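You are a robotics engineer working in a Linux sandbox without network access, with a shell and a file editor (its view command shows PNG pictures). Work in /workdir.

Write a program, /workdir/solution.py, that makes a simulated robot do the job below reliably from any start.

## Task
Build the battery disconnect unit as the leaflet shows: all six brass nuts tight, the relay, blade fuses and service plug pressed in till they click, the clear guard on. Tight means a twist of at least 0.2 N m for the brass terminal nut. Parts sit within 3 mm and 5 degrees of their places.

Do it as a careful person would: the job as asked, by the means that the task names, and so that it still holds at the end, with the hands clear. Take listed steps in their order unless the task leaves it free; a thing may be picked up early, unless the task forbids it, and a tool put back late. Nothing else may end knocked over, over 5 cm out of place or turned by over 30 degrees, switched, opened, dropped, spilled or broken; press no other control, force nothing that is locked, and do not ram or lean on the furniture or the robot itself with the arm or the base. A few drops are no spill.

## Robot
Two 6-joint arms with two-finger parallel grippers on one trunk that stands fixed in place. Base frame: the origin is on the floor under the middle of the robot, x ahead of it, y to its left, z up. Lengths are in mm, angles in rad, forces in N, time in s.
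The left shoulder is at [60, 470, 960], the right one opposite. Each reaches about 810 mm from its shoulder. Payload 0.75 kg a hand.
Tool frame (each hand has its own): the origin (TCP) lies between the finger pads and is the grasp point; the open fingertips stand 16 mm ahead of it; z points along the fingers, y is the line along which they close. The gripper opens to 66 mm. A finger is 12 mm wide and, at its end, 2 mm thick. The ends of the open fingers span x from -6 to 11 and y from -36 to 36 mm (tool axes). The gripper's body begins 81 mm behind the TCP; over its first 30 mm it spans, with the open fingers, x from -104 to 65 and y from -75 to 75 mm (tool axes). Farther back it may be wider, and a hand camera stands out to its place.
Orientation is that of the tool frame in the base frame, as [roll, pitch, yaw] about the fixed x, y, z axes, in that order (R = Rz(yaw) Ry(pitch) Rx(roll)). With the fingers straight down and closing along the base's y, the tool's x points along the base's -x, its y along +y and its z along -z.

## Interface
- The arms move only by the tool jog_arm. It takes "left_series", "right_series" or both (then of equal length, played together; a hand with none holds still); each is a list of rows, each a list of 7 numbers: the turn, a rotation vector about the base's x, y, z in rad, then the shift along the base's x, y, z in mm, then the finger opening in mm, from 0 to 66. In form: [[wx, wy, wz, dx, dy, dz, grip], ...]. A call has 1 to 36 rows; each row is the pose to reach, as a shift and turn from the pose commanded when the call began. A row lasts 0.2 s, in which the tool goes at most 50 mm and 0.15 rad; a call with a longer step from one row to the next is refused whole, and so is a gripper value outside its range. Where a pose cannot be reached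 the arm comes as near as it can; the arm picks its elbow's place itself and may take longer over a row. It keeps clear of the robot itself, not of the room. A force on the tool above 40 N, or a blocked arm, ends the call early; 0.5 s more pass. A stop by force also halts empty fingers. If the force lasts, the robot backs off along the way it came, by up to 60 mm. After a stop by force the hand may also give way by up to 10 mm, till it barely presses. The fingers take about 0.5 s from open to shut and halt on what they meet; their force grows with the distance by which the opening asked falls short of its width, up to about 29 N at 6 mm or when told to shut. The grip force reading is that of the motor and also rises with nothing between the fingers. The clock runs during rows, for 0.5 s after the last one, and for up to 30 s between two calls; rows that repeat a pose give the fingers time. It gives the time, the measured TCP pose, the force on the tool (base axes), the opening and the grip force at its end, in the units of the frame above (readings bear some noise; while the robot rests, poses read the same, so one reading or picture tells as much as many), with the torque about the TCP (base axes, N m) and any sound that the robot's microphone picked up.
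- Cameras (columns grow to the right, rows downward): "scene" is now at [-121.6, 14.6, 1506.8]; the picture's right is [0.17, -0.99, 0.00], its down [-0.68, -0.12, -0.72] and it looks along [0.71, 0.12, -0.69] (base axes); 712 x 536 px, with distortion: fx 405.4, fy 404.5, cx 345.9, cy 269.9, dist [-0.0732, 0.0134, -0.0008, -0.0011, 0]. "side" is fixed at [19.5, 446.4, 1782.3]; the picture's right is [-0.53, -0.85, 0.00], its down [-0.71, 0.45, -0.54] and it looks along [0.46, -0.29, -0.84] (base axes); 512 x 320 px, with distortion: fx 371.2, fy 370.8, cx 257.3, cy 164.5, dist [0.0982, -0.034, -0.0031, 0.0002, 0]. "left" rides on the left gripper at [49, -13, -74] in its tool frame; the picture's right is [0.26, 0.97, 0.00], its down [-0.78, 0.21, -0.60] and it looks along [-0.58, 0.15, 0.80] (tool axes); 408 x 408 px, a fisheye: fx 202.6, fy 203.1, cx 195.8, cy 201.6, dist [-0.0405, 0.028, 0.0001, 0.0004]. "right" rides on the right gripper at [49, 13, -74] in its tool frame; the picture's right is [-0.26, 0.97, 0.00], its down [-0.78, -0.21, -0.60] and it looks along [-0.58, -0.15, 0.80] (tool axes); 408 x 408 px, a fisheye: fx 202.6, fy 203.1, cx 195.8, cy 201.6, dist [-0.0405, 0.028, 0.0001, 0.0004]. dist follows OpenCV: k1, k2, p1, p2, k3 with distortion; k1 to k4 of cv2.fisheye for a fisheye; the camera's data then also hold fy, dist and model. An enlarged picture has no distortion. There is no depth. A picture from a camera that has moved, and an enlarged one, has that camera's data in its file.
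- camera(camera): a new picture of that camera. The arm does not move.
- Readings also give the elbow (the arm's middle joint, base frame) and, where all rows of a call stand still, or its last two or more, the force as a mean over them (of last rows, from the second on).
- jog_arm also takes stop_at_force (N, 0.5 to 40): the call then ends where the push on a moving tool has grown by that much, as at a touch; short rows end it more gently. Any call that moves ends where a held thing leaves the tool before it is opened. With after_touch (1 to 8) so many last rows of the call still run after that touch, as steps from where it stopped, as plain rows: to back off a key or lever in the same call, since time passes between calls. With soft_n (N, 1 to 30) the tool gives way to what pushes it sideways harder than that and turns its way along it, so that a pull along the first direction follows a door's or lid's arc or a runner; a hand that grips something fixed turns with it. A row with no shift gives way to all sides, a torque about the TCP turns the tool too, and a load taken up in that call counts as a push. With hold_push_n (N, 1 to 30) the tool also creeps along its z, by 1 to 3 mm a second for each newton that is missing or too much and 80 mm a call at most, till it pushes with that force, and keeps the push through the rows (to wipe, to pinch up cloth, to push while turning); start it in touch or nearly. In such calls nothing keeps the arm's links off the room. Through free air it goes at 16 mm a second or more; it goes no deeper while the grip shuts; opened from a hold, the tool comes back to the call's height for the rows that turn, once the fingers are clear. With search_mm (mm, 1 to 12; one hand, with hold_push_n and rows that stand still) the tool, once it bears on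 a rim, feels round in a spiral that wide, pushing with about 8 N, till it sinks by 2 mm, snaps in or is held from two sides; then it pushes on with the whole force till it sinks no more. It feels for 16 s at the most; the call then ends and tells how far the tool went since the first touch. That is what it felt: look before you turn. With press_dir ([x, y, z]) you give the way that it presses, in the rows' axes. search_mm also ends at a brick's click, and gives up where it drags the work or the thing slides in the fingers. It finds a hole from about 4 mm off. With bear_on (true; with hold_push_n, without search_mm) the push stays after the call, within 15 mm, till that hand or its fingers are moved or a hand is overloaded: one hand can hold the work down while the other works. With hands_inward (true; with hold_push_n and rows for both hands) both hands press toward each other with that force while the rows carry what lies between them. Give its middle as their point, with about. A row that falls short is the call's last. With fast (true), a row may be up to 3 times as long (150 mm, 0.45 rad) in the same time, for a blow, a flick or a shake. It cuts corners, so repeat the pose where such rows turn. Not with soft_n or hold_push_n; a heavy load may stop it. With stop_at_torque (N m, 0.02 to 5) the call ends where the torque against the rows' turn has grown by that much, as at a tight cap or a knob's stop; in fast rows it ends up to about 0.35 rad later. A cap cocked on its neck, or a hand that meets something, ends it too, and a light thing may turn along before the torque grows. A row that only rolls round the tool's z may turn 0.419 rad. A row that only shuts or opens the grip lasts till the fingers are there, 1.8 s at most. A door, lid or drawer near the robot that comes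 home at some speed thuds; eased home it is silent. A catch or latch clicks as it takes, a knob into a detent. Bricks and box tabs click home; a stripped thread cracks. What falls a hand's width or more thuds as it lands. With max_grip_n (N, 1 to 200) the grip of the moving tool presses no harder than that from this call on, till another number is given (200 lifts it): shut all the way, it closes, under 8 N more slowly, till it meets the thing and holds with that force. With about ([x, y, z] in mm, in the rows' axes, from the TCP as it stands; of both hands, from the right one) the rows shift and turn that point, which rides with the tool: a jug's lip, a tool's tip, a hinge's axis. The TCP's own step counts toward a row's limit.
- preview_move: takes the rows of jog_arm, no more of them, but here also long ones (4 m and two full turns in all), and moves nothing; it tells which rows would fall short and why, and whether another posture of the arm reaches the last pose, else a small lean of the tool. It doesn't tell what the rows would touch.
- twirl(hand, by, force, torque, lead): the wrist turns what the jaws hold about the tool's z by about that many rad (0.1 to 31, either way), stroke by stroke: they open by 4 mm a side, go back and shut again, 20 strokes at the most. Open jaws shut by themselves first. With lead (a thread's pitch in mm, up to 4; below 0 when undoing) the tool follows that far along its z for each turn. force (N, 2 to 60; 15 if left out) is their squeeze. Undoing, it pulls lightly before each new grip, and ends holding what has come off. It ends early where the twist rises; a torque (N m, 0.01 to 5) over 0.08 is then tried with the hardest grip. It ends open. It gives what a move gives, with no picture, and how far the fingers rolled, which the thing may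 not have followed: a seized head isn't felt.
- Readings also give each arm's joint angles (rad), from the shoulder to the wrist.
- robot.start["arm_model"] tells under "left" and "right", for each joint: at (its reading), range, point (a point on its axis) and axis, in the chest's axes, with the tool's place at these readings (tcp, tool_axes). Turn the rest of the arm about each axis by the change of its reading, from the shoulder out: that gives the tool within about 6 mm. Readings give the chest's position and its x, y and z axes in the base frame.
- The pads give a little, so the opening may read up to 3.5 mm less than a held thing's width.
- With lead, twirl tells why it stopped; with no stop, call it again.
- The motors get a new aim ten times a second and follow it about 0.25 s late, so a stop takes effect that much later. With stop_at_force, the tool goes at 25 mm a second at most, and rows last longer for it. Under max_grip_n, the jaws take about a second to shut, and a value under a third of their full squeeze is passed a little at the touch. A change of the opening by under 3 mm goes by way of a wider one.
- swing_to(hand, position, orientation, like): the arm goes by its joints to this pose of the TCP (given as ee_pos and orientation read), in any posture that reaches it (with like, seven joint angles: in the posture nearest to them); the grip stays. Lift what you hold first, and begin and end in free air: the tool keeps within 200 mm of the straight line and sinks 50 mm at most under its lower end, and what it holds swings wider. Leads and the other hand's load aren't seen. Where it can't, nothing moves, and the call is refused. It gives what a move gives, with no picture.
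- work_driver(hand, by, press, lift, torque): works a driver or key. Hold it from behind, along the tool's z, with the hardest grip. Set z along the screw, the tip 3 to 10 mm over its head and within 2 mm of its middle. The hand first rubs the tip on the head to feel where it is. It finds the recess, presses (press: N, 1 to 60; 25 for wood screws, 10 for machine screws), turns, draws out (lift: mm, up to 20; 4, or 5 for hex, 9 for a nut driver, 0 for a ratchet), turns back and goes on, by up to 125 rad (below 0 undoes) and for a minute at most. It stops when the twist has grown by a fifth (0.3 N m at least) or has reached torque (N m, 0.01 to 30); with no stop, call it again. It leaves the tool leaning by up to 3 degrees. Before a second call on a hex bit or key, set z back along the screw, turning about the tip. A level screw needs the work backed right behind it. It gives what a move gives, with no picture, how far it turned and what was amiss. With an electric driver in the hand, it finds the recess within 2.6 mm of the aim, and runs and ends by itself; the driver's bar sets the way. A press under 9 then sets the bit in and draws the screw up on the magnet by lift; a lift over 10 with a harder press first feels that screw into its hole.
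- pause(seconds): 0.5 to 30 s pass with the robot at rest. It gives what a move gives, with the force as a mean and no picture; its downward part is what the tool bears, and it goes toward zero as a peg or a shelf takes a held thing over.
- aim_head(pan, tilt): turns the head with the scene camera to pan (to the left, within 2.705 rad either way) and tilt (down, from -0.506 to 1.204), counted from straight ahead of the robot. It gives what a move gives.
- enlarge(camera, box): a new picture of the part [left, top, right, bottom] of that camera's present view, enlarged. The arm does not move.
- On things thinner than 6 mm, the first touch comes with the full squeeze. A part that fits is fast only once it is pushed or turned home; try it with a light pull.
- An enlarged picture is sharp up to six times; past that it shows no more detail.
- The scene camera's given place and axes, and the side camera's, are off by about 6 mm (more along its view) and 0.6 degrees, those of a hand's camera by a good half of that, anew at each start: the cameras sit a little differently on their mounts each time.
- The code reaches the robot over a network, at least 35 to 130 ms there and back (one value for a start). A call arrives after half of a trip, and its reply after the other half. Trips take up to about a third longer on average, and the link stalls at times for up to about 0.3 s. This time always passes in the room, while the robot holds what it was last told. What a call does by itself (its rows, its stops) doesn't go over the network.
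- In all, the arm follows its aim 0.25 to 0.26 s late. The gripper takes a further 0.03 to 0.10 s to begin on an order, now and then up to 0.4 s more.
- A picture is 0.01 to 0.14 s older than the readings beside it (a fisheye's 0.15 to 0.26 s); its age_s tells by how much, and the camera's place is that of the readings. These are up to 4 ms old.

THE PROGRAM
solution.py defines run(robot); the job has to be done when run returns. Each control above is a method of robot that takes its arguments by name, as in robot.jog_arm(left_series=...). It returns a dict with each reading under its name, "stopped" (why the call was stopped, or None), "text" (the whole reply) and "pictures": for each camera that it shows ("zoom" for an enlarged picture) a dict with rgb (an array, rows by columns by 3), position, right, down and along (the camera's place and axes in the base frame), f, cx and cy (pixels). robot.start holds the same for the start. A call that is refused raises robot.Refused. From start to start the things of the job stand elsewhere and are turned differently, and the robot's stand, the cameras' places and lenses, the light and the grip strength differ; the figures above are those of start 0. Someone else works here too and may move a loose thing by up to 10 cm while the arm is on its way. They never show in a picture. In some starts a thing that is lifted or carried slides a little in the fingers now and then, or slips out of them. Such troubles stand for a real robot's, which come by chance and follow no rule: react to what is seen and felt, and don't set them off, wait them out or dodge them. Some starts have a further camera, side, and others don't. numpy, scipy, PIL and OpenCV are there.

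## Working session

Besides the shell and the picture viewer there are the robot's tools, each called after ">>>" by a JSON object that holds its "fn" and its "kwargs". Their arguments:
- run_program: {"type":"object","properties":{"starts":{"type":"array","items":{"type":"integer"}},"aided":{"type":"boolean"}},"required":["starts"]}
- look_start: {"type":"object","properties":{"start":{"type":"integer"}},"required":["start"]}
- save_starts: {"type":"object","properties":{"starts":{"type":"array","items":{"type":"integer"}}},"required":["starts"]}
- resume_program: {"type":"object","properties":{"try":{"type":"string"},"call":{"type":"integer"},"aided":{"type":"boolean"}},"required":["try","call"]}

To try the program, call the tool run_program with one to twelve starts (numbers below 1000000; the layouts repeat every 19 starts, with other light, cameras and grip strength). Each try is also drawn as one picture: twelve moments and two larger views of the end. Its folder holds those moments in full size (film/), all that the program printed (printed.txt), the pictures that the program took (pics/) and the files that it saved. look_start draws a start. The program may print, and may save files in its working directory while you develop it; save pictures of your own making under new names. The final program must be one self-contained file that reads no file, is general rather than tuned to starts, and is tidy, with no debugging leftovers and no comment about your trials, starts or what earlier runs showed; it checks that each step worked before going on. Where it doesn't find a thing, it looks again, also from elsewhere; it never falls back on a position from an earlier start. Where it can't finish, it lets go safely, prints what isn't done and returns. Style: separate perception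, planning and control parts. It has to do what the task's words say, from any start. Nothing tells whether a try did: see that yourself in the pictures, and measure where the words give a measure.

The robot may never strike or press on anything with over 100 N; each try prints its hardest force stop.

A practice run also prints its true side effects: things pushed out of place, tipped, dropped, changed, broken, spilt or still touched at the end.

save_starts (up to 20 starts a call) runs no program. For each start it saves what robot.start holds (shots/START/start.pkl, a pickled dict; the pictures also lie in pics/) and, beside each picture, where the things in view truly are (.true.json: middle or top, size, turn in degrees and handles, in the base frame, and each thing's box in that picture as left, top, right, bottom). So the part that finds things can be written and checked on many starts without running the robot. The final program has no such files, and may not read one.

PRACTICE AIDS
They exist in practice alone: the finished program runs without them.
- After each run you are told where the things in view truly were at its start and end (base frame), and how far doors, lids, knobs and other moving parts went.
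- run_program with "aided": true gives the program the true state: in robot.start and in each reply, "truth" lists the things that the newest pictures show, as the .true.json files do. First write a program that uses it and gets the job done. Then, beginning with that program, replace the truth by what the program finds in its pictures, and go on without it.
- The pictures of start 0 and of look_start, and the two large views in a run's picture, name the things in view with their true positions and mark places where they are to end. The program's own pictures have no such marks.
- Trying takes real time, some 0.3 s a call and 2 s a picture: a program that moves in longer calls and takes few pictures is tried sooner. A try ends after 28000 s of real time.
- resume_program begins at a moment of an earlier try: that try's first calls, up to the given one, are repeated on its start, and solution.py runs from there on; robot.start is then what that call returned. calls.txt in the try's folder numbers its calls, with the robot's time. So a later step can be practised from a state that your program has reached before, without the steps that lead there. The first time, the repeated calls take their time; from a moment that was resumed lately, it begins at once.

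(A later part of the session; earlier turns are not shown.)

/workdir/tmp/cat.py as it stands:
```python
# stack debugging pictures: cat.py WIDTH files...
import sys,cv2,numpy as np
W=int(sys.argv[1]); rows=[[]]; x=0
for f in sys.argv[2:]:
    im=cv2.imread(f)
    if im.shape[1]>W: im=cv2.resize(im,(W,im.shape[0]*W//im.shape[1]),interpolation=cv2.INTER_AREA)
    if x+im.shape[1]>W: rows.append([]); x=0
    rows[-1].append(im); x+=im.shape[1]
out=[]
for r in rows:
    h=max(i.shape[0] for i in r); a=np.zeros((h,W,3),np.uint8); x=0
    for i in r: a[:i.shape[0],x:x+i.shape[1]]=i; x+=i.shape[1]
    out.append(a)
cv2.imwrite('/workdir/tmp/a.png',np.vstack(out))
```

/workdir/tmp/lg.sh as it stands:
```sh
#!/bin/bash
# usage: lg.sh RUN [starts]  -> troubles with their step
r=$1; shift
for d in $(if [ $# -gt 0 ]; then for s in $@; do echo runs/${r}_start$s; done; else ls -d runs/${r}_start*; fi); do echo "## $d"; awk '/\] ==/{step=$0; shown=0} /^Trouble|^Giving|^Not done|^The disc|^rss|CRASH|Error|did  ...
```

```bash
cd /workdir && cat src/c_fitting.py src/d_models.py
```

```text
from a_geometry import *  # build: drop

# ----------------------------------------------------------------------------
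# Perception: fitting shapes to the edges in pictures
# ----------------------------------------------------------------------------

LOG_COLOURS = np.log(np.array(list(COLOURS.values()), float) + 12)
PROFILE = 12    # an edge is sought this many steps to either side
PEAKS = 4       # candidates kept for each edge point


class Picture:
    """A picture with its lens. Its camera rides on a frame, at the pose 'mount' in it."""

    def __init__(self, shot, frame=None, mount=None):
        self.rgb = np.asarray(shot["rgb"])
        self.size = np.array(self.rgb.shape[1::-1])
        self.focal = np.array([shot["f"], shot.get("fy", shot["f"])], float)
        self.centre = np.array([shot["cx"], shot["cy"]], float) - 0.5
        self.model = shot.get("model")
        self.dist = np.asarray(shot.get("dist", np.zeros(5)), float)
        self.frame = frame or Frame(self.stated_pose(shot))
        self.mount = np.eye(4) if mount is None else mount
        self._blurred = {}

    @staticmethod
    def stated_pose(shot):
        u, _, v = np.linalg.svd(np.array([shot["right"], shot["down"], shot["along"]], float).T)
        return make_pose(u @ v, shot["position"])

    @property
    def pose(self):
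        return self.frame.pose @ self.mount

    def project(self, points):
        """Pixels of points in the base frame."""
        p = apply(inverse(self.pose), points)
        if self.model == "fisheye":
            r = np.maximum(np.hypot(p[..., 0], p[..., 1]), 1e-9)
            a = np.arctan2(r, p[..., 2])
            xy = p[..., :2] * (a * np.polyval(np.r_[self.dist[::-1], 1], a * a) / r)[..., None]
        else:
            xy = p[..., :2] / np.maximum(p[..., 2:], 1.0)
            if self.model:
                k1, k2, p1, p2, k3 = self.dist
                x, y = xy[..., 0], xy[..., 1]
                r2 = np.minimum(x * x + y * y, 2.0)
                k = 1 + r2 * (k1 + r2 * (k2 + r2 * k3))
                xy = np.stack([x * k + 2 * p1 * x * y + p2 * (r2 + 2 * x * x), y * k + p1 * (r2 + 2 * y * y) + 2 * p2 * x * y], -1)
        return xy * self.focal + self.centre

    def rays(self, pixels):
        """Directions, in the base frame, of the rays through pixels."""
        xy = (np.asarray(pixels, float).reshape(-1, 2) - self.centre) / self.focal
        if self.model == "fisheye":
            r = np.maximum(np.linalg.norm(xy, axis=1), 1e-9)
            a = r
            for _ in range(6):
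                a = r / np.polyval(np.r_[self.dist[::-1], 1], a * a)
            d = np.c_[xy * (np.sin(a) / r)[:, None], np.cos(a)]
        else:
            if self.model:
                xy = cv2.undistortPoints(xy[:, None], np.eye(3), self.dist)[:, 0]
            d = unit(np.c_[xy, np.ones(len(xy))])
        return d @ self.pose[:3, :3].T

    def on_level(self, pixels, z):
        """Where the rays through pixels meet the height z."""
        d, origin = self.rays(pixels), self.pose[:3, 3]
        return origin + d * ((z - origin[2]) / np.minimum(d[:, 2], -1e-3))[:, None]

    def contains(self, pixels, margin=0.0):
        inside = ((pixels > margin) & (pixels < self.size - 1 - margin)).all(-1)
        if self.model == "fisheye":
            inside &= np.linalg.norm((pixels - self.centre) / self.focal, axis=-1) < 0.95
        return inside

    def sample(self, pixels, step=1):
        """Colours at pixels (rows x columns x 2), smoothed to suit samples that lie step apart."""
        if step not in self._blurred:
            self._blurred[step] = cv2.GaussianBlur(self.rgb, (0, 0), 0.5 * step) if step > 1 else self.rgb
        return cv2.remap(self._blurred[step], pixels.astype(np.float32), None, cv2.INTER_LINEAR,
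                         borderMode=cv2.BORDER_REPLICATE).astype(np.float32)


class Edges:
    """Points on the visible edges of one body in one picture, and the picture's edges near each."""

    def __init__(self, picture, body, scene, step, most=400):
        self.picture, self.body, self.step = picture, body, step
        self._choose(scene, most)
        self.count = len(self.local)
        if self.count:
            self._search()

    def _choose(self, scene, most):
        picture, shape, T = self.picture, self.body.shape, self.body.pose
        eye = picture.pose[:3, 3]
        ends = shape.points[shape.edge_ends]
        sight = unit(apply(inverse(T), eye) - ends.mean(1))
        facing = np.einsum("ekj,ej->ek", shape.edge_normals, sight)
        edge = np.flatnonzero(((facing[:, 0] > 0) != (facing[:, 1] > 0)) | (shape.edge_sharp & (facing.max(1) > 0.05)))
        # Long edges are cut up, so that only what lies in the picture uses up samples.
        cuts = np.ceil(np.linalg.norm(ends[edge, 1] - ends[edge, 0], axis=1) / 12).astype(int)
        start = (np.arange(cuts.sum()) - np.repeat(np.cumsum(cuts) - cuts, cuts)) / np.repeat(cuts, cuts)
        edge, width = np.repeat(edge, cuts), 1 / np.repeat(cuts, cuts)
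        way = ends[edge, 1] - ends[edge, 0]
        a = picture.project(apply(T, ends[edge, 0] + way * start[:, None]))
        b = picture.project(apply(T, ends[edge, 0] + way * (start + width)[:, None]))
        length = np.linalg.norm(b - a, axis=1) * picture.contains((a + b) / 2)
        length *= np.where(width < 0.2, 0.5, 1.0)
        total = np.cumsum(length)
        count = int(min(1.5 * most, total[-1] / (2.5 * self.step))) if len(total) else 0
        self.local = np.zeros((0, 3))
        if count < 1:
            return
        at = (np.arange(count) + 0.5) * total[-1] / count
        k = np.searchsorted(total, at)
        share = start[k] + width[k] * (1 - (total[k] - at) / length[k])
        edge, tangent = edge[k], unit(b[k] - a[k])
        local = ends[edge, 0] + way[k] * share[:, None]
        pixels = picture.project(apply(T, local))
        normal = np.c_[-tangent[:, 1], tangent[:, 0]]
        lifted = apply(T, local + 0.15 * unit(shape.edge_normals[edge].sum(1))) - eye
        beside = np.vstack([pixels - 1.5 * self.step * normal, pixels + 1.5 * self.step * normal])
        far, material, _ = cast_rays(scene, eye, np.vstack([unit(lifted), picture.rays(beside)]))
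        distance = np.linalg.norm(lifted, axis=1)
        sides = material[count:].reshape(2, count)
        keep = (far[:count] > distance - 0.3) & picture.contains(pixels, 4 * self.step)
        keep &= (sides != MATERIAL["black"]).any(0)
        keep &= ~((sides == MATERIAL["finger"]) & (far[count:].reshape(2, count) < distance)).any(0)
        self.edge, self.share, self.local = edge[keep], share[keep], local[keep]
        self.pixels, self.normal, self.sides = pixels[keep], normal[keep], sides[:, keep]
        self.noise = np.hypot(0.35 * self.step, 0.12 * picture.focal[0] / distance[keep])

    def _search(self):
        reach = PROFILE + 3
        line = self.pixels[:, None] + np.arange(-reach, reach + 1)[None, :, None] * self.step * self.normal[:, None]
        along = (self.normal[:, ::-1] * (1, -1) * self.step)[:, None]
        colour = sum(self.picture.sample(line + k * along, self.step) for k in (-1, 0, 1)) / 3
        slope = np.linalg.norm(colour[:, 2:] - colour[:, :-2], axis=2)
        before, here, after = slope[:, 1:-3], slope[:, 2:-2], slope[:, 3:-1]
        logs = np.log(colour + 12)
        change = (logs[:, 4:-2] + logs[:, 5:-1] - logs[:, 2:-4] - logs[:, 1:-5]) / 2
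        seen_light = change.mean(2)
        seen_hue = change - seen_light[..., None]
        wanted = LOG_COLOURS[self.sides[1]] - LOG_COLOURS[self.sides[0]]
        light = wanted.mean(1)
        hue = wanted - light[:, None]
        light = np.sign(light) * np.clip(np.abs(light) - 0.45, 0, 0.6)
        size = np.hypot(light, np.linalg.norm(hue, axis=1))
        known = (size > 0.2) & (self.sides != MATERIAL["hole"]).all(0)
        signed = (seen_light * light[:, None] + np.einsum("npk,nk->np", seen_hue, hue)) / np.maximum(size, 1e-6)[:, None]
        strength = np.maximum(np.where(known[:, None], signed, np.linalg.norm(change, axis=2) * 0.6) - 0.03, 0)
        self.worth = np.where(known, 1.0, 0.5)
        score = strength / (strength + 0.15) * here / (here + 6) * ((here > before) & (here >= after))
        score *= self.picture.contains(line[:, 3:-3], 2)
        best = np.argsort(-score, axis=1)[:, :PEAKS]
        fine = 0.5 * (after - before) / np.maximum(2 * here - before - after, 1e-6)
        self.offsets = (best - PROFILE + np.clip(np.take_along_axis(fine, best, 1), -0.5, 0.5)) * self.step
        self.scores = np.take_along_axis(score, best, 1)

    def moved(self):
        """How far each point has gone along its normal since it was chosen, in pixels."""
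        return ((self.picture.project(apply(self.body.pose, self.local)) - self.pixels) * self.normal).sum(1)

    def gradients(self):
        """The points in the base frame, and the pixels that each goes along its normal for each mm."""
        points = apply(self.body.pose, self.local)
        pixels = self.picture.project(points[None] + 0.1 * np.vstack([np.zeros(3), np.eye(3)])[:, None])
        return points, (((pixels[1:] - pixels[0]) * self.normal).sum(2) / 0.1).T

    def match(self, moved, width):
        """For each point, the miss to its likeliest candidate, and how well that one fits (0 to 1)."""
        miss = self.offsets - moved[:, None]
        fit = self.scores * np.exp(-0.5 * (miss / (width * self.noise[:, None])) ** 2)
        best = fit.argmax(1)[:, None]
        return np.take_along_axis(miss, best, 1)[:, 0], np.take_along_axis(fit, best, 1)[:, 0]

    def support(self):
        """The worth of the points that lie on an edge of the picture, and the worth of all of them."""
        if not self.count:
            return 0.0, 0.0
        return float(self.match(self.moved(), 2.0)[1] @ self.worth), float(self.worth.sum())


class Fit:
    """Moves the free frames (bodies, cameras) till the bodies' edges lie on those of the pictures."""

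    SHARE = 0.25    # neighbouring edge points err alike, so each counts as a part of a measurement

    def __init__(self, pairs, free, scene, most=400):
        """pairs: (picture, body); scene: the bodies that may hide edges, or a function that gives them for a picture."""
        self.pairs, self.free, self.most = pairs, free, most
        self.scene = scene if callable(scene) else lambda picture: scene
        self.edges = []
        self.prior = np.zeros((6 * len(free),) * 2)
        for k, frame in enumerate(free):
            self.prior[6 * k:6 * k + 6, 6 * k:6 * k + 6] = frame.weight

    def run(self, steps=(2, 1), search=False, at=None):
        """steps: how coarsely each round looks, in pixels, or in mm at the point 'at'."""
        for k, step in enumerate(steps):
            pixels = {p: step if at is None else max(1, round(step * p.focal[0] / norm(at - p.pose[:3, 3]))) for p, _ in self.pairs}
            self.edges = [e for e in (Edges(p, b, self.scene(p), pixels[p], self.most) for p, b in self.pairs) if e.count]
            if not self.edges:
                break
            searched = search and k == 0
            if searched:
                self._search()
            self._descend((5, 3, 2) if searched else (12, 8, 5, 3, 2) if k == 0 else (6, 4, 2.5, 2))
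        return self

    def quality(self, body=None, picture=None):
        """The share of edge points that were found, and how many there are."""
        chosen = [e.support() for e in self.edges if body in (None, e.body) and picture in (None, e.picture)]
        found, total = np.sum(chosen, 0) if chosen else (0, 0)
        return found / max(total, 1e-6), total

    def _jacobian(self, edges):
        points, g = edges.gradients()
        J = np.zeros((edges.count, len(self.prior)))
        for k, frame in enumerate(self.free):
            sign = (frame is edges.body) - (frame is edges.picture.frame)
            if sign:
                J[:, 6 * k:6 * k + 6] = sign * np.c_[g, np.cross(points - frame.pose[:3, 3], g)]
        return J

    def _strain(self):
        return np.concatenate([difference(f.belief, f.pose) for f in self.free])

    def _move(self, step):
        for k, frame in enumerate(self.free):
            frame.pose = nudge(frame.pose, step[6 * k:6 * k + 6])

    def _search(self, tries=500):
        """Draws poses from the belief, and narrows down on those under which most edges are found."""
        random = np.random.default_rng(0)
        J = np.vstack([self._jacobian(e) / e.step for e in self.edges])
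        offsets = np.vstack([e.offsets / e.step for e in self.edges])
        scores = np.vstack([e.scores * e.worth[:, None] for e in self.edges])
        some = np.linspace(0, len(J) - 1, min(len(J), 250)).astype(int)
        J, offsets, scores = J[some], offsets[some], scores[some]
        grid = np.arange(-2 * PROFILE - 4, 2 * PROFILE + 5) / 2
        root = np.linalg.cholesky(np.linalg.inv(self.prior))
        strain, parents = self._strain(), np.zeros((1, len(root)))
        for spread, width in ((1.0, 2.0), (0.5, 1.5), (0.25, 1.0), (0.12, 0.8)):
            table = (scores[:, None] * np.exp(-0.5 * ((offsets[:, None] - grid[None, :, None]) / width) ** 2)).max(2)
            steps = parents[random.integers(len(parents), size=tries)] + spread * random.standard_normal((tries, len(root))) @ root.T
            steps = np.vstack([parents, steps])
            cell = np.clip(np.rint(2 * (steps @ J.T - grid[0])).astype(int), 0, len(grid) - 1)
            merit = table[np.arange(len(J)), cell].mean(1) - 0.003 * (((steps - strain) @ self.prior) * (steps - strain)).sum(1)
            parents = steps[np.argsort(-merit)[:12]]
        self._move(parents[0])

    def _descend(self, widths):
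        jacobians = [self._jacobian(e) for e in self.edges]
        moved = [e.moved() for e in self.edges]
        strain, step = self._strain(), np.zeros(len(self.prior))
        for width in np.repeat(widths, 2):
            H, b = self.prior.copy(), self.prior @ (strain - step)
            for edges, J, start in zip(self.edges, jacobians, moved):
                miss, fit = edges.match(start + J @ step, width)
                w = self.SHARE * edges.worth * fit / (edges.noise * max(1, width / 3)) ** 2
                H += (J * w[:, None]).T @ J
                b += J.T @ (w * miss)
            step += np.linalg.solve(H, b)
        self._move(step)
        covariance = np.linalg.inv(H)
        for k, frame in enumerate(self.free):
            frame.covariance = covariance[6 * k:6 * k + 6, 6 * k:6 * k + 6]
from a_geometry import *  # build: drop

# ----------------------------------------------------------------------------
# The things of the job, as the leaflet shows them
# ----------------------------------------------------------------------------
# The chassis' frame: x to the right, y to the back, z up from the bench.

FLOOR = 16.0                        # the top of the chassis' plate
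POST_X, POST_Y = (-95.0, 0.0, 95.0), (0.0, 72.0)
POST_TOP, STUD_TOP = (62.2, 59.2, 59.2), (75.2, 75.2, 72.2)
BAR = 3.0                           # the thickness of a terminal bar
SOCKET_Y = -75.0
FUSE_X = {"yellow": 14.0, "green": 40.0, "blue": 66.0}
MAT = 8.0                           # the thickness of a kit's mat


def chassis_pieces():
    pieces = [box(span(0, 256.5), span(0, 209.5), (-3.8, 11), "steel"), box(span(0, 267.6), span(0, 217.6), (11, FLOOR), "black", 1.5)]
    pieces += [box(span(0, 267.6), y, (13, 25.8), "black", 1.5) for y in ((-37, -32), (103.8, 108.8))]
    pieces += [box(span(x, 5), (-37, 108.8), (13, 25.8), "black", 1.5) for x in (-131.3, 131.3)]
    for y, colour in zip(POST_Y, ("white", "red")):
        for x, top, stud in zip(POST_X, POST_TOP, STUD_TOP):
            pieces += [drum(x, y, (FLOOR, 25.9), 24.3, colour), drum(x, y, (25.9, 31.3), 24.3, colour, 19.5),
                       drum(x, y, (31.3, top - 13.7), 19.5, colour), drum(x, y, (top - 13.7, top - 7.2), 19.5, colour, 24.3),
                       drum(x, y, (top - 7.2, top), 24.3, colour), disc(x, y, top, 17.7, "brass"),
                       drum(x, y, (top, stud), 6.8, "steel", sides=16)]
    pieces += [box(span(x, 15.4), span(36, 13.4), (FLOOR, 41.6), "slate") for x in (-112.1, 112.1)]
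    pieces += [box(span(-26, 29.5), span(SOCKET_Y, 29.5), (FLOOR, 31.5), "slate"), patch(span(-26, 7.2), span(SOCKET_Y, 19.1), 31.5, "hole")]
    for colour, x in FUSE_X.items():
        pieces += [box(span(x, 13.7), span(SOCKET_Y, 32.5), (FLOOR, 31.5), "slate"), patch(span(x, 4.1), span(SOCKET_Y, 23.2), 31.5, "hole"),
                   patch(span(x, 14), span(-99, 10), FLOOR, colour)]
    pieces += [box(span(108, 27.9), span(SOCKET_Y, 51.9), (FLOOR, 35.5), "orange"), patch(span(108, 11), span(SOCKET_Y, 37), 35.5, "hole")]
    return pieces + [drum(x, SOCKET_Y, (FLOOR, 26.4), 2.6, "steel", sides=8) for x in (-122.1, -62.1)]


def left_tray_pieces():
    holders = [box(span(x, 23.4), span(y, 9.6), (MAT, 23.2), "black") for x in (-80, 80) for y in (-26.3, -12.7)]
    return [box(span(0, 278.5), span(0, 329.5), (-3, MAT), "mat", 2.0)] + holders


def right_tray_pieces():
    pieces = [box(span(0, 279), span(0, 330.3), (-3, MAT), "mat", 2.6)]
    for x in (-104, -32, 32, 104):
        pieces += [box(span(x, 7.6), span(40.7, 29.4), (MAT, 22.3), "black")]
        pieces += [box(span(x, 7.6), span(y, 4.6), (22.3, 25.3), "black") for y in (28.3, 53.1)]
    pieces += [box(span(0, 33.8), span(-34.7, 33.8), (MAT, 21.6), "black"), box(span(80, 29.7), span(-34.7, 55.7), (MAT, 26.7), "black")]
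    return pieces + [box(span(x, 17.8), span(-109.7, 35.7), (MAT, 21.6), "black") for x in (-70, 0, 70)]


def drilled_bar(length, width, z, material, pitch=95.0, bore=9.5):
    holes = [disc(x, 0, level, bore, "hole", facing) for x in span(0, pitch) for level, facing in zip(z, (-1, 1))]
    return [box(span(0, length), span(0, width), z, material)] + holes


def contactor_pieces():
    return [drum(0, 0, (0, 36.2), 41.3, "black"), drum(0, 0, (36.2, 50), 41.5, "cream")] + drilled_bar(118.7, 19.5, (44, 47), "copper")


def sensor_pieces():
    pieces = [box(span(0, 39.4), span(0, 29.8), span(0, 22), "blue", 2.0), patch(span(0, 16.1), span(0, 10.4), 11, "black")]
    return pieces + drilled_bar(118.7, 19.7, span(-3.8, BAR), "copper")


def main_fuse_pieces():
    rings = (((-5.4, 5.4), 25.8, "red"), ((-25.8, -17.3), 26.1, "steel"), ((-17.3, -5.4), 25.6, "white"),
             ((5.4, 17.3), 25.6, "white"), ((17.3, 25.8), 26.1, "steel"))
    return [drum(0, 0, *r).moved(rot_y(math.pi / 2)) for r in rings] + drilled_bar(118.6, 19.7, span(0, BAR), "steel")


def nut_pieces():
    return [drum(0, 0, (5, 16), 27.7, "brass", sides=12), drum(0, 0, (0, 5), 17, "steel"), disc(0, 0, 16, 8.6, "hole"), disc(0, 0, 0, 8.6, "hole", -1)]


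def resistor_pieces():
    return [box(span(0, 47.8), span(0, 13.7), (2, 17.4), "brass")] + drilled_bar(72, 17.9, (0, 2), "brass", 60.0, 5.8)


def blades(thickness, inner, outer, length, material):
    return [box(span(0, thickness), y, (0, length), material) for y in ((-outer, -inner), (inner, outer))]


def relay_pieces():
    pieces = [box(span(0, 27.7), span(0, 27.7), (10.8, 37), "white", 2.2), patch(span(0, 18), span(0, 18), 37, "black")]
    return pieces + blades(6, 1.5, 8.7, 10.8, "steel")


def blade_fuse_pieces(colour):
    pieces = [box(span(0, 7.2), span(0, 28.7), (11.8, 30.2), colour), box(span(0, 8.2), span(0, 28.8), (30.2, 33.8), colour)]
    return pieces + blades(2.6, 2.9, 10.8, 11.8, "steel")


def plug_pieces():
    pieces = [box(span(0, 23.7), span(0, 47.6), (15.8, 35.8), "orange", 3.2), box(span(0, 13.8), span(0, 39.5), (32.8, 55.8), "orange", 3.2)]
    slots = [Piece([(x, y, z) for y, z in ((-11.7, 43), (11.7, 43), (11.7, 49), (-11.7, 49))], "black", face=(np.sign(x), 0, 0)) for x in span(0, 13.8)]
    return pieces + slots + blades(9.8, 4.3, 17.9, 15.8, "copper")


def barrier_pieces():
    return [box(span(0, 223.7), span(0, 3), (0, 64), "cream")]


def guard_top_pieces():
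    signs = [Piece([(s * 58.1, s * 14.9, 73.9), (s * 92, s * 14.9, 73.9), (s * 75, -s * 14.9, 73.9)], "yellow", face=UP) for s in (-1, 1)]
    return signs + [box(span(0, 69.6), span(0, 16), (73.6, 94), "orange", 3.0)]


def guard_pieces():
    pieces = guard_top_pieces() + [box(span(0, 254), span(0, 134), (71, 73.8), "clear", edges=False)]
    for z, material, thickness in (((11.5, 16.6), "orange", 0.2), ((67.6, 72.6), "orange", 0.2), ((0, 71), "clear", 3.0)):
        for s in (-1, 1):
            pieces += [box(span(0, 254.9), sorted((s * 67.5, s * (67.5 - thickness))), z, material, edges=material != "clear"),
                       box(sorted((s * 127.45, s * (127.45 - thickness))), span(0, 135), z, material, edges=material != "clear")]
    return pieces


def finger_pieces(side):
    """A finger of the shut hand, in the tool frame. The inner faces meet at the tips and part toward the palm."""
    sections = ((16, -2.5, 8.5, 0, 1.5), (-40, -23, 23, 6.3, 27), (-53, -27, 31, 7.8, 28), (-60, -25, 31, 8, 28), (-74, -18, 23, 8, 28))
    return [Piece([(x, side * y, z) for z, x0, x1, y0, y1 in pair for x in (x0, x1) for y in (y0, y1)], "finger", edges=False)
            for pair in zip(sections, sections[1:])]


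def palm_pieces(side):
    """The rest of the hand: the rail, the wrist, the big camera on its bracket and the small camera."""
    rail = [(s * x, t * y, z) for x, y in ((34, 36), (20, 76)) for s in (-1, 1) for t in (-1, 1) for z in (-98, -76)]
    boxes = (((-34, 34), (-32, 32), (-235, -98)), ((-104, -30), (-23, 23), (-130, -81)), ((32, 66), span(13 if side == "right" else -13, 26), (-98, -66)))
    return [Piece(rail, "finger", edges=False)] + [box(*b, material, edges=False) for b, material in zip(boxes, ("finger", "finger", "clear"))]


FINGER_SHAPES = {side: Shape(finger_pieces(side)) for side in (-1, 1)}
PALM_SHAPES = {side: Shape(palm_pieces(side)) for side in ("left", "right")}
FOREARM_SHAPE = Shape([box((-35, 35), (-45, 45), (-320, 30), "finger", edges=False)])
UPPER_ARM_SHAPE = Shape([box((-35, 35), (-45, 45), (0, 320), "finger", edges=False), box((0, 95), (-45, 45), (265, 335), "finger", edges=False)])


def hand_bodies(side, T, opening):
    return [Body(PALM_SHAPES[side], T)] + [Body(shape, T @ shift(y=s * opening / 2)) for s, shape in FINGER_SHAPES.items()]


HALF_TURN = rot_z(math.pi)
X_AXIS, Y_AXIS = np.eye(3)[:2]
UPRIGHT, ON_FACE, ON_SIDE = [np.eye(3)], [rot_y(a * DEG) for a in (90, -90)], [rot_x(a * DEG) for a in (90, -90)]


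class Kind:
    """A kind of thing.

    marks: the materials by which it is sought, each with the radius in which it shows.
    turns: the rotations that leave it as it is.  level: it only ever stands upright.
    plain: the pieces that show their colours plainly, if not all do.
    """

    def __init__(self, name, pieces, marks=(), count=1, turns=(HALF_TURN,), level=False, plain=None, weight=0.2):
        self.name, self.shape, self.marks, self.count, self.level = name, Shape(pieces), marks, count, level
        self.weight = weight
        self.plain = Shape(plain) if plain else self.shape
        self.turns = np.array([np.eye(3), *turns])

    def look_alikes(self, T):
        """Other poses in which its main piece has the same outline."""
        low, high = self.shape.low[0], self.shape.high[0]
        flips = [rot_x(math.pi), rot_y(math.pi)] + [rot_z(math.pi / len(self.turns))] * int(abs((high - low) @ (1, -1, 0)) < 1)
        known, poses = list(self.turns), []
        for R in flips:
            if not self.level and min(norm(R - turn) for turn in known) > 0.1:
                known += list(R @ self.turns)
                poses.append(T @ turned_about(np.eye(4), R, (low + high) / 2))
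        return poses

    def nearest(self, T, S):
        """Of the poses that are the same as T by its symmetry, the one nearest to S."""
        return T @ make_pose(self.turns[np.einsum("ij,sij->s", S[:3, :3], T[:3, :3] @ self.turns).argmax()])

    def off(self, T, S):
        """How far two of its poses are apart (mm and rad), allowing for its symmetry."""
        return norm(apply(T, self.shape.middle) - apply(S, self.shape.middle)), norm(difference(self.nearest(T, S), S)[3:])


CHASSIS = Kind("chassis", chassis_pieces(), (("orange", 12), ("red", 90)), turns=(), level=True)
TRAYS = (Kind("left mat", left_tray_pieces()), Kind("right mat", right_tray_pieces()))
CONTACTOR = Kind("contactor", contactor_pieces(), (("cream", 10), ("copper", 30), ("black", 25)), count=2, weight=2.8)
SENSOR = Kind("current sensor", sensor_pieces(), (("blue", 10), ("copper", 30)))
MAIN_FUSE = Kind("main fuse", main_fuse_pieces(), (("red", 6), ("white", 12)), turns=(HALF_TURN, rot_x(math.pi), rot_y(math.pi)))
NUT = Kind("nut", nut_pieces(), (("brass", 7),), count=6, turns=[rot_z(k * 30 * DEG) for k in range(1, 12)])
BARRIER = Kind("barrier plate", barrier_pieces(), (("cream", 22),), level=True)
RELAY = Kind("relay", relay_pieces(), (("white", 10), ("black", 14)))
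RESISTOR = Kind("resistor", resistor_pieces(), (("brass", 10),))
BLADE_FUSES = [Kind(colour + " blade fuse", blade_fuse_pieces(colour), ((colour, 7),)) for colour in FUSE_X]
GUARD = Kind("guard", guard_pieces(), (("orange", 12), ("yellow", 70)), level=True, plain=guard_top_pieces(), weight=2.5)
PLUG = Kind("service plug", plug_pieces(), (("orange", 12),))
PARTS = [CONTACTOR, SENSOR, MAIN_FUSE, NUT, BARRIER, RELAY, RESISTOR, *BLADE_FUSES, GUARD, PLUG]


class Thing(Body):
    def __init__(self, kind, pose):
        super().__init__(kind.shape, pose)
        self.kind = kind
        self.place = None       # its place on the chassis, once it is there
```

```bash
cd /workdir && cat src/b_kinematics.py; tmp/lg.sh 033 3 5 6 8 9 | cut -c1-170 | awk '!/limit/' | head -150
```

```text
from a_geometry import *  # build: drop

# ----------------------------------------------------------------------------
# Kinematics
# ----------------------------------------------------------------------------

SIDES = ("left", "right")
UPPER_ARM, ELBOW_OFFSET, FOREARM, WRIST_TO_TOOL = 300.0, 59.55, 300.0, 199.75
JOINT_RANGE = np.array([[-3.05, 3.05], [-1.81, 1.2217], [0.035, 3.1], [-3.05, 3.05], [-1.83, 2.199], [-3.054, 3.054]])


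class Chain:
    """An arm's six joints: waist, shoulder, elbow, forearm roll, wrist pitch, wrist roll."""

    def __init__(self, side):
        self.sign = 1 if side == "right" else -1
        self.shoulder = np.array([60.0, -470.0 * self.sign, 960.0])

    def links(self, q):
        """The poses of the upper arm (at the shoulder), the forearm (at the wrist) and the tool."""
        upper = rot_z(self.sign * q[0]) @ rot_y(q[1])
        fore = upper @ rot_y(q[2]) @ rot_z(self.sign * q[3])
        tool = fore @ rot_y(q[4]) @ rot_z(self.sign * q[5])
        wrist = self.shoulder + upper @ (ELBOW_OFFSET, 0, UPPER_ARM) + FOREARM * fore[:, 2]
        return make_pose(upper, self.shoulder), make_pose(fore, wrist), make_pose(tool, wrist + WRIST_TO_TOOL * tool[:, 2])

    def pose(self, q):
        return self.links(q)[2]

    def jacobian(self, q):
        upper, fore, tool = self.links(q)
        elbow, wrist = apply(upper, (ELBOW_OFFSET, 0, UPPER_ARM)), fore[:3, 3]
        axes = np.array([self.sign * UP, upper[:3, 1], upper[:3, 1], self.sign * fore[:3, 2], fore[:3, 1], self.sign * tool[:3, 2]])
        pivots = np.array([self.shoulder, self.shoulder, elbow, wrist, wrist, wrist])
        return np.vstack([np.cross(axes, tool[:3, 3] - pivots).T, axes.T])

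    def solve(self, poses):
        """The joint angles (elbow up, wrist bent forward) for one pose or an array of poses."""
        R = poses[..., :3, :3]
        x, y, z = np.moveaxis(poses[..., :3, 3] - WRIST_TO_TOOL * R[..., 2] - self.shoulder, -1, 0)
        waist, out = np.arctan2(y, x), np.hypot(x, y)
        upper, kink = math.hypot(UPPER_ARM, ELBOW_OFFSET), math.atan2(ELBOW_OFFSET, UPPER_ARM)
        reach = np.clip(np.hypot(out, z), 50.0, upper + FOREARM)
        bend = np.arccos(np.clip((reach ** 2 - upper ** 2 - FOREARM ** 2) / (2 * upper * FOREARM), -1, 1))
        shoulder = np.arctan2(out, z) - np.arctan2(FOREARM * np.sin(bend), upper + FOREARM * np.cos(bend)) - kink
        slope = (shoulder + bend + kink)[..., None]
        outward = np.cos(waist)[..., None] * R[..., 0, :] + np.sin(waist)[..., None] * R[..., 1, :]
        across = np.cos(waist)[..., None] * R[..., 1, :] - np.sin(waist)[..., None] * R[..., 0, :]
        under = np.cos(slope) * outward - np.sin(slope) * R[..., 2, :]
        along = np.sin(slope) * outward + np.cos(slope) * R[..., 2, :]
        return np.stack([self.sign * waist, shoulder, bend + kink, self.sign * np.arctan2(across[..., 2], under[..., 2]),
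                         np.arccos(np.clip(along[..., 2], -1, 1)), self.sign * np.arctan2(along[..., 1], -along[..., 0])], -1)


def joint_slack(q):
    """How far (rad) postures are from the joints' limits, a stretched elbow and a straight wrist; below 0 they are of no use."""
    low = np.array([-2.0, -1.2, 0.55, -2.2, 0.22, JOINT_RANGE[5, 0] + 0.03])
    high = np.array([2.0, JOINT_RANGE[1, 1], 2.7, 2.2, JOINT_RANGE[4, 1] - 0.04, JOINT_RANGE[5, 1] - 0.03])
    return np.minimum(q - low, high - q).min(-1)


def tool_axes(tilt, heading, yaw):
    """A tool that points down, its x along yaw, then is tilted so that the fingers point toward heading."""
    return rot_exp(tilt * np.array([math.sin(heading), -math.cos(heading), 0])) @ rot_z(yaw) @ rot_x(math.pi)


class Calibration:
    """What the readings of one arm leave out: offsets of its joints, of its foot and of its camera on the hand."""

    SPREAD = np.r_[np.array([1.2, 0.6, 0.5, 2.5, 1.5, 3.0]) * DEG, [8.0] * 3, [0.7 * DEG] * 3, [2.0] * 3, [0.3 * DEG] * 3]
    SCATTER = np.r_[[0.3] * 3, [0.07 * DEG] * 3]

    def __init__(self, chain, camera):
        """camera: the camera's stated pose in the tool frame."""
        self.chain, self.camera = chain, camera
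        self.offsets = np.zeros(18)
        self.covariance = np.diag(self.SPREAD ** 2)
        self.sightings = []

    def foot(self, offsets=None):
        step = (self.offsets if offsets is None else offsets)[6:12]
        return nudge(shift(*self.chain.shoulder), step) @ shift(*-self.chain.shoulder)

    def links(self, q):
        foot = self.foot()
        return [foot @ link for link in self.chain.links(q + self.offsets[:6])]

    def pose(self, q):
        """Where the tool truly is at the joint readings q."""
        return self.links(q)[2]

    def solve(self, poses):
        """The joint readings at which the tool truly is at these poses."""
        return self.chain.solve(inverse(self.foot()) @ poses) - self.offsets[:6]

    def mount(self):
        """The camera's true pose in the tool frame."""
        return nudge(self.camera, self.offsets[12:])

    def _eye(self, q, offsets):
        return self.foot(offsets) @ self.chain.pose(q + offsets[:6]) @ nudge(self.camera, offsets[12:])

    def _slopes(self, q):
        eye = self._eye(q, self.offsets)
        steps = np.diag(self.SPREAD * 1e-3)
        return eye, np.array([difference(self._eye(q, self.offsets + step), eye) for step in steps]).T / np.diag(steps)

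    def doubt(self, q):
        """The covariance of the camera's pose at the joint readings q."""
        J = self._slopes(q)[1]
        return J @ self.covariance @ J.T + np.diag(self.SCATTER ** 2)

    def learn(self, q, eye, covariance):
        """Takes in that the camera was seen to be at the pose eye. Sightings that disagree with the rest count little."""
        self.sightings.append((q, eye, np.linalg.inv(covariance + np.diag(self.SCATTER ** 2))))
        for doubting in (False, False, True, True, True):
            H = np.diag(1 / self.SPREAD ** 2)
            b = -H @ self.offsets
            for angles, seen, weight in self.sightings:
                expected, J = self._slopes(angles)
                miss = difference(seen, expected)
                weight = weight / (1 + doubting * (miss @ weight @ miss) / 15)
                H, b = H + J.T @ weight @ J, b + J.T @ weight @ miss
            self.covariance = np.linalg.inv(H)
            self.offsets = self.offsets + self.covariance @ b

    def misses(self):
        return np.array([difference(seen, self._eye(q, self.offsets)) for q, seen, _ in self.sightings])
## runs/033_start3
[74 138s c28 f0] == chassis
      ! 81 jog_arm None stopped in row 12 (right hand): the held thing left the tool; the commanded pose is now the measured one
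   Trouble: the nut slipped from the right hand.
[268 426s c57 f41] == current sensor
   the right hand did not get to where it was sent. [276 436s c58 f43]
   the right hand did not get to where it was sent. [299 455s c61 f47]
[415 662s c67 f63] == back middle nut
   the nut is not where it was. [418 670s c68 f65]
   the nut is not where it was. [436 684s c70 f69]
   the nut is not where it was. [454 698s c73 f73]
   the nut is not where it was. [472 714s c78 f77]
   the nut is not where it was. [490 730s c81 f81]
[661 1062s c89 f97] == back right nut tight
   the back right nut did not get tight. [733 1359s c90 f99]
   the back right nut did not get tight. [820 1672s c94 f103]
   the back right nut did not get tight. [905 1977s c99 f107]
   the back right nut did not get tight. [989 2283s c103 f111]
   the back right nut did not get tight. [1072 2585s c108 f115]
   the back right nut did not get tight. [1154 2889s c113 f119]
   the back right nut did not get tight. [1237 3194s c117 f123]
   the back right nut did not get tight. [1323 3498s c121 f127]
   Giving up: the step failed again and again.
   Not done: back right nut tight, front left nut, front left nut tight, front middle nut, front middle nut tight, front right nut, f
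   rss 497 cpu 121
## runs/033_start5
[787 1450s c62 f85] == front middle nut
   the nut is not where it was. [791 1460s c62 f87]
   the nut is not where it was. [809 1476s c65 f91]
   the nut is not where it was. [827 1493s c68 f95]
   the nut is not where it was. [845 1510s c71 f99]
   the nut is not where it was. [863 1527s c75 f103]
[997 1828s c80 f114] == front right nut
   no nut is to be found. [1073 2033s c94 f138]
   no nut is to be found. [1160 2236s c111 f164]
   no nut is to be found. [1247 2439s c127 f190]
   no nut is to be found. [1334 2642s c145 f216]
   no nut is to be found. [1421 2845s c162 f242]
   no nut is to be found. [1508 3051s c182 f268]
   no nut is to be found. [1595 3255s c200 f294]
   no nut is to be found. [1682 3456s c216 f320]
   Giving up: the step failed again and again.
   Not done: front right nut, front right nut tight, barrier plate, relay, resistor, yellow blade fuse, green blade fuse, blue blade 
   rss 468 cpu 216
## runs/033_start6
[197 312s c40 f25] == current sensor
   the current sensor slipped from the right hand. [210 330s c42 f28]
[334 528s c48 f45] == back middle nut
   the nut is not where it was. [338 539s c49 f47]
   the nut is not where it was. [356 556s c52 f51]
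   the nut is not where it was. [374 574s c55 f55]
   the nut is not where it was. [392 591s c57 f59]
   the nut is not where it was. [410 609s c60 f63]
[835 1442s c75 f98] == front right nut
   no nut is to be found. [902 1607s c89 f122]
   no nut is to be found. [980 1768s c107 f148]
   no nut is to be found. [1058 1928s c124 f174]
   no nut is to be found. [1136 2088s c140 f200]
   no nut is to be found. [1214 2249s c157 f226]
   no nut is to be found. [1292 2410s c174 f252]
   no nut is to be found. [1370 2571s c192 f278]
   no nut is to be found. [1448 2732s c209 f304]
   Giving up: the step failed again and again.
   Not done: front right nut, front right nut tight, barrier plate, relay, resistor, yellow blade fuse, green blade fuse, blue blade 
   rss 523 cpu 209
## runs/033_start8
[233 407s c44 f32] == back contactor
   the right arm was stopped: stopped in row 8 (right hand): the force on the tool passed its [277 465s c46 f35]
   the right hand did not get to where it was sent. [278 467s c46 f35]
   the right hand did not get to where it was sent. [279 469s c46 f35]
   the right hand did not get to where it was sent. [282 473s c46 f35]
   the right arm was stopped: stopped in row 35 (right hand): the force on the tool passed it [413 1008s c52 f43]
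   the right hand did not get to where it was sent. [414 1009s c52 f43]
[578 1204s c65 f80] == back left nut tight
   the left hand did not get to where it was sent. [655 1331s c66 f81]
[778 1518s c69 f91] == back middle nut tight
   the right hand did not get to where it was sent. [837 1615s c70 f92]
   the right hand did not get to where it was sent. [864 1645s c72 f95]
   the right hand did not get to where it was sent. [885 1666s c74 f98]
   the right hand did not get to where it was sent. [917 1706s c76 f101]
   the right hand did not get to where it was sent. [955 1753s c78 f104]
   the right hand did not get to where it was sent. [982 1784s c80 f107]
   the right hand did not get to where it was sent. [1026 1843s c82 f110]
   the right hand did not get to where it was sent. [1059 1882s c83 f113]
   Giving up: the step failed again and again.
   Not done: back middle nut tight, back right nut, back right nut tight, front left nut, front left nut tight, front middle nut, fro
   rss 440 cpu 83
## runs/033_start9
[81 135s c28 f0] == chassis
   the nut is not where it was. [100 166s c31 f5]
[803 1347s c72 f88] == back right nut tight
   the right hand did not get to where it was sent. [899 1562s c73 f89]
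[982 1672s c78 f99] == front left nut tight
   the left hand did not get to where it was sent. [1022 1739s c78 f100]
[1178 2064s c84 f112] == front right nut
      ! 1209 jog_arm None stopped in row 5 (right hand): the held thing left the tool; the commanded pose is now the measured one
   Trouble: the nut slipped from the right hand.
   the nut is not where it was. [1238 2137s c94 f124]
   the nut is not where it was. [1265 2156s c98 f128]
   the nut is not where it was. [1293 2182s c106 f133]
   the nut is not where it was. [1319 2202s c112 f137]
   the nut is not where it was. [1345 2222s c117 f141]
   the nut is not where it was. [1371 2242s c123 f145]
   no nut is to be found. [1471 2439s c143 f171]
   Giving up: the step failed again and again.
   Not done: front right nut, front right nut tight, barrier plate, relay, resistor, yellow blade fuse, green blade fuse, blue blade 
   rss 928 cpu 143
```

```bash
cd /workdir && cat tmp/w2.py; cat tmp/w1.py; cat dev/offline.py | head -60; grep -n "back right nut tight" -A40 runs/033_start3/printed.txt | cut -c1-200 | head -90
```

```text
from rig import *
ch={s:Chain(s) for s in SIDES}
L=[]
for f in sorted(glob.glob('runs/033_start*/log.pkl')):
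    for e in pickle.load(open(f,'rb')):
        if not e['stop']: e['s']=int(f.split('start')[1].split('/')[0]); L.append(e)
import collections
print(collections.Counter(' '.join(e['who'][:2]) for e in L).most_common(14))
def stats(name,sel):
    E=[e for e in L if sel(e)]
    if len(E)<3: return
    d=np.array([ch[e['side']].jacobian(e['q'])@(e['target']-e['q']) for e in E]); r=1e3*np.array([e['target']-e['q'] for e in E]); w=np.array([e['way'] for e in E])
    print('%-26s n%4d dz %5.1f+-%.1f  xy %.1f | r mean'%(name,len(E),d[:,2].mean(),d[:,2].std(),np.sqrt((d[:,:2]**2).sum(1).mean())),r.mean(0).round(1),'sd',r.std(0).round(1),'r*way',(r*w).mean(0).round(1))
for who in ('glide travel','glide take','glide back_off','glide aim','glide screw','settle take','settle _stroke','_stroke screw'):
    for lo,hi in ((0,1.0),(1.0,1.3),(1.3,3)):
        stats(who+' %.1f'%lo,lambda e:' '.join(e['who'][:2])==who and not e['held'] and lo<e['q'][2]<hi)
for k in PARTS: stats(k.name,lambda e:e['held']==k.name and e['who'][0]=='glide')
for s in range(10):
    for side in SIDES: stats(f'{s} {side}',lambda e:e['s']==s and e['side']==side and not e['held'] and e['who'][0]=='glide')
from rig import *
L=[e for f in sys.argv[1:] for e in pickle.load(open(f,'rb'))]
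ch={s:Chain(s) for s in SIDES}
for e in L:
    if e['stop']: continue
    c=ch[e['side']]; J=c.jacobian(e['q']); r=e['target']-e['q']; g=J.T@np.r_[0,0,1,0,0,0]/Arm.STIFFNESS
    d=J@r
    print(e['call'],e['side'][0],'%-10s'%e['held'],'%-22s'%' '.join(e['who'][:2]),'q',e['q'][1:3],'way',e['way'][1:3],'cmd-q',(1e3*(e['command']-e['q']))[1:5].round(0),'r',(1e3*r)[1:5].round(0),'dz %.1f  w %.1f'%(d[2],d[2]/(J@g)[2]),'Fz %.1f'%e['force'][2])
from rig import *
class FakeArm:
    def __init__(s,side):
        s.side=side; s.chain=Chain(side); s.held=None; s.opening=66
        cam=make_pose(np.array([[.26*(1 if side=='left' else -1),-.78,-.58],[.97,.21*(1 if side=='left' else -1),.15*(1 if side=='left' else -1)],[0,-.6,.8]]),(49,-13 if side=='left' else 13,-74))
        s.model=Calibration(s.chain,cam); s.q=Worker.rest_posture(s)
    def joints(s): return s.q
    def pose(s): return s.model.pose(s.q)
    def width(s): return s.opening
KINDS={k.name:k for k in PARTS}
def world(n):
    d=pickle.load(open(f'/workdir/tmp/det{n}.pkl','rb')); W=World(); A=shift(z=740-d['bench_z'])
    W.bench_z=740.; W.bench=A@d['bench']; W.chassis=Thing(CHASSIS,A@d['chassis']); W.trays=[Thing(k,A@T) for k,T in zip(TRAYS,d['trays'])]
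    W.head=Frame(A@d['head']); W.furniture=[Body(s,W.bench) for s in (LEAFLET,TUB)]+[Body(DECK,np.eye(4))]; W.things=[Thing(KINDS[k],A@T) for k,T in d['things']]
    for t in W.things: t.pose=W.lowered(t.shape,t.pose,unit(t.middle()-W.head.pose[:3,3]))
    for t in W.of_kind(RESISTOR):
        if t.pose[2,2]<-.5: t.pose=W.lowered(t.shape,turned_about(t.pose,rot_exp(t.pose[:3,0]*math.pi),t.middle()),-UP)
    return W
def topview(W,scale=0.42,extra=(),title=''):
    im=np.full((int(760*scale),int(1400*scale),3),235,np.uint8)
    def px(p): p=np.asarray(p); return np.round(16*scale*np.stack([700-p[...,1],900-p[...,0]],-1)).astype(np.int32)
    cv2.polylines(im,[px(apply(W.bench,[(BENCH_X[0],BENCH_Y[0],0),(BENCH_X[1],BENCH_Y[0],0),(BENCH_X[1],BENCH_Y[1],0),(BENCH_X[0],BENCH_Y[1],0)]))],True,(0,0,0),1,cv2.LINE_AA,4)
    names=list(COLOURS); ps=[(apply(b.pose,p.points),COLOURS[names[p.material]] if names[p.material]!='mat' else (170,175,185)) for b in W.bodies()+W.furniture+list(extra) for p in b.shape.pieces]
    for P,c in sorted(ps,key=lambda t:t[0][:,2].max()): cv2.fillConvexPoly(im,cv2.convexHull(px(P)),c,cv2.LINE_AA,4)
    for y in (470,-470):
        for r in (575,700): cv2.circle(im,tuple(px((60,y,0))),int(16*scale*r),(255,0,255),1,cv2.LINE_AA,4)
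    return label(im,title)
212:[661 1062s c89 f97] == back right nut tight
213-   left q 0.55 [-0.6   0.25 -1.21  0.55  0.79  0.49]
214-[664 1064s c89 f98] strokes right 45 tilt 0 [ 0.29 -0.54 -4.34]
215-   stroke False 254/255 26.0 26.0 False [18.2 18.7 -3.4] [-0.64  1.08  0.21]
216-   stroke False 254/255 24.1 24.1 False [ 9.1  8.5 -0.6] [-0.16  0.15 -0.14]
217-   stroke False 254/255 25.4 25.4 False [14.2 14.9  0.2] [ 0.12  0.27 -0.13]
218-   stroke False 254/255 25.7 25.7 False [ 6.8  6.8 -0.8] [ 0.05 -0.43  0.36]
219-   stroke False 254/255 24.2 24.2 False [18.5 17.3  0.2] [-0.11  0.56  0.35]
220-   stroke False 255/255 25.6 25.6 False [19.8 19.   0.1] [-0.14 -0.13 -0.04]
221-   stroke False 255/255 25.3 25.3 False [17.7 18.3 -0.4] [-0.07  0.28  0.27]
222-   stroke False 254/255 24.2 24.2 False [19.2 20.  -0.7] [-0.07  0.45 -0.53]
223-   stroke False 255/255 25.6 25.5 False [12.4 11.8 -0.4] [ 0.26 -0.06 -0.07]
224-   stroke False 255/255 25.5 25.2 False [18.4 17.9 -0.8] [ 0.17 -0.06 -0.08]
225-   stroke False 255/255 24.2 24.2 False [19.3 17.9 -0.5] [-0.19  0.17 -0.13]
226-   stroke False 254/255 25.6 25.5 False [14.5 14.   0. ] [-0.07  0.51  0.9 ]
227-   stroke False 254/255 25.2 25.9 False [17.9 17.3  0.5] [ 0.25 -0.24 -0.13]
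228-   stroke False 254/255 24.1 24.1 False [19.6 19.4  0.3] [0.23 0.22 0.31]
229-   stroke False 254/255 25.1 25.1 False [13.8 13.1 -0.3] [0.13 0.57 0.27]
230-   left q 0.55 [  0.02   1.02  -3.69   1.1    1.33 -10.73]
231-[733 1359s c90 f99] screwed 10.6 turns 0 True [ 0.3   0.48 -3.69]
232-Trouble: the back right nut did not get tight.
233-[733 1359s c90 f99] trouble
234-   chassis q 0.60 [0.02 0.01 0.  ]
235-   shows nut 0.37
236-   shows relay 0.43
237-   left q 0.55 [ 0.82 -0.32 -0.65 -0.92 -1.01 -1.38]
238-[751 1377s c93 f102] strokes right 45 tilt 0 [ 1.13  0.16 -4.34]
239-   stroke False 255/255 25.5 24.2 False [16.5 16.  -4.3] [-0.5  -0.39 -0.07]
240-   stroke False 255/255 25.3 25.3 False [17.5 17.6  0.9] [-1.7   0.6   0.43]
241-   stroke False 254/255 25.3 24.3 False [18.  17.4 -0.2] [ 0.08 -0.82 -0.43]
242-   stroke False 255/255 25.7 25.6 False [14.7 15.4 -0.5] [-1.57  0.63  0.55]
243-   stroke False 255/255 25.4 24.2 False [19.5 17.7  0. ] [-0.68  0.11  0.12]
244-   stroke False 254/255 25.4 25.3 False [12.2 11.8 -0.4] [-0.75 -0.15  0.06]
245-   stroke False 254/255 25.6 24.2 False [14.9 15.1  0.3] [-0.34 -1.03 -0.13]
246-   stroke False 255/255 25.7 25.7 False [17.9 16.9  0.6] [-1.19  0.49  0.22]
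247-   stroke False 254/255 25.5 24.2 False [17.7 17.6 -0.4] [-0.58 -0.15 -0.52]
248-   stroke False 255/255 25.5 25.5 False [-0.7  0.1 -0.5] [-1.19 -0.4   0.62]
249-   stroke False 255/255 25.5 24.3 False [18.1 17.3 -0.2] [-0.22 -0.33 -0.03]
250-   stroke False 255/255 25.7 25.7 False [19.  19.7 -0.1] [-1.26  0.5  -0.17]
251-   stroke False 255/255 25.4 24.1 False [16.1 17.7  0.6] [-0.94  0.32  0.62]
252-   stroke False 254/255 25.3 25.6 False [16.6 15.9 -0.9] [-1.27  0.22 -0.05]
--
403:Not done: back right nut tight, front left nut, front left nut tight, front middle nut, front middle nut tight, front right nut, front right nut tight, barrier plate, relay, resistor, yellow blade
404-rss 497 cpu 121
405-
406-
407-
408-                                                                                                                                                                                                    
```

```bash
cd /workdir && sed -n 190,213p runs/033_start3/printed.txt | cut -c1-220; ls runs/033_start3/f09[2-9]*; ./py tmp/cat.py 1400 runs/033_start3/f09[3-9]*.jpg
```

```text
   aim [ 0.21 -0.04 -0.41 -0.21 -0.06  0.1 ] [-0.03 -0.08 -0.29]
   enter 0 9.8 [-0.35 -0.44  7.67 -0.05  0.12 -0.13] [ 0.   0.9 10.7]
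   left q 0.64 [-0.16 -0.19 -0.27 -0.2  -0.64 -0.22]
[523 765s c86 f89] seated back middle nut True [-0.18 -0.83  7.32] lean 0.6 []
[523 765s c86 f89] == back middle nut tight
   left q 0.56 [ 0.43 -0.54  0.32 -1.11 -0.62 -1.09]
[527 779s c86 f90] strokes right 13 tilt 17 [-0.07 -0.58  7.13]
   stroke False 16/90 24.2 24.1 True [ 9.9 10.2 -0.3] [ 0.35  0.11 -0.52]
   stroke False 18/90 25.9 24.0 True [ 0.4 -0.2 -2.9] [ 0.06 -0.58 -0.23]
   left q 0.55 [ 0.11 -0.55  0.05 -0.3   0.96  8.97]
[638 1032s c87 f91] screwed 6.5 turns 2 True [ 0.04 -1.13  0.05]
[638 1032s c87 f91] == back right nut
   chassis q 0.61 [0.26 0.15 0.07]
[639 1032s c87 f92] plan 0.1 (True, 'right')
[642 1038s c88 f93] take nut right off 1.1 0.9 tilt 5 up 0.0
   at grasp [-0.03  0.83  0.32  0.13  0.01 -0.12] width 24.5 26.8 33.4
   held q 0.51 [ 1.25  0.24 -1.1  -0.13  2.98 -4.72]
   held q 0.47 [ 0.2  -0.04  3.28  0.17  0.81 -1.4 ]
   aim [ 0.4   0.12 -0.22  0.14  0.67  0.12] [ 0.01 -0.12 -0.03]
   enter 0 9.8 [-0.04  0.13  5.53 -0.08  0.14 -0.12] [1.9 3.3 5.5]
   left q 0.48 [-0.17 -1.35 -8.36 -0.33 -2.59  0.68]
[661 1062s c89 f97] seated back right nut True [ 0.88 -0.12 -3.09] lean 2.7 []
[661 1062s c89 f97] == back right nut tight
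   left q 0.55 [-0.6   0.25 -1.21  0.55  0.79  0.49]
runs/033_start3/f092_chassis.jpg
runs/033_start3/f093_inspect.jpg
runs/033_start3/f094_refit.jpg
runs/033_start3/f095_refit.jpg
runs/033_start3/f096_seat.jpg
runs/033_start3/f097_refit.jpg
runs/033_start3/f098_refit.jpg
runs/033_start3/f099_refit.jpg
```

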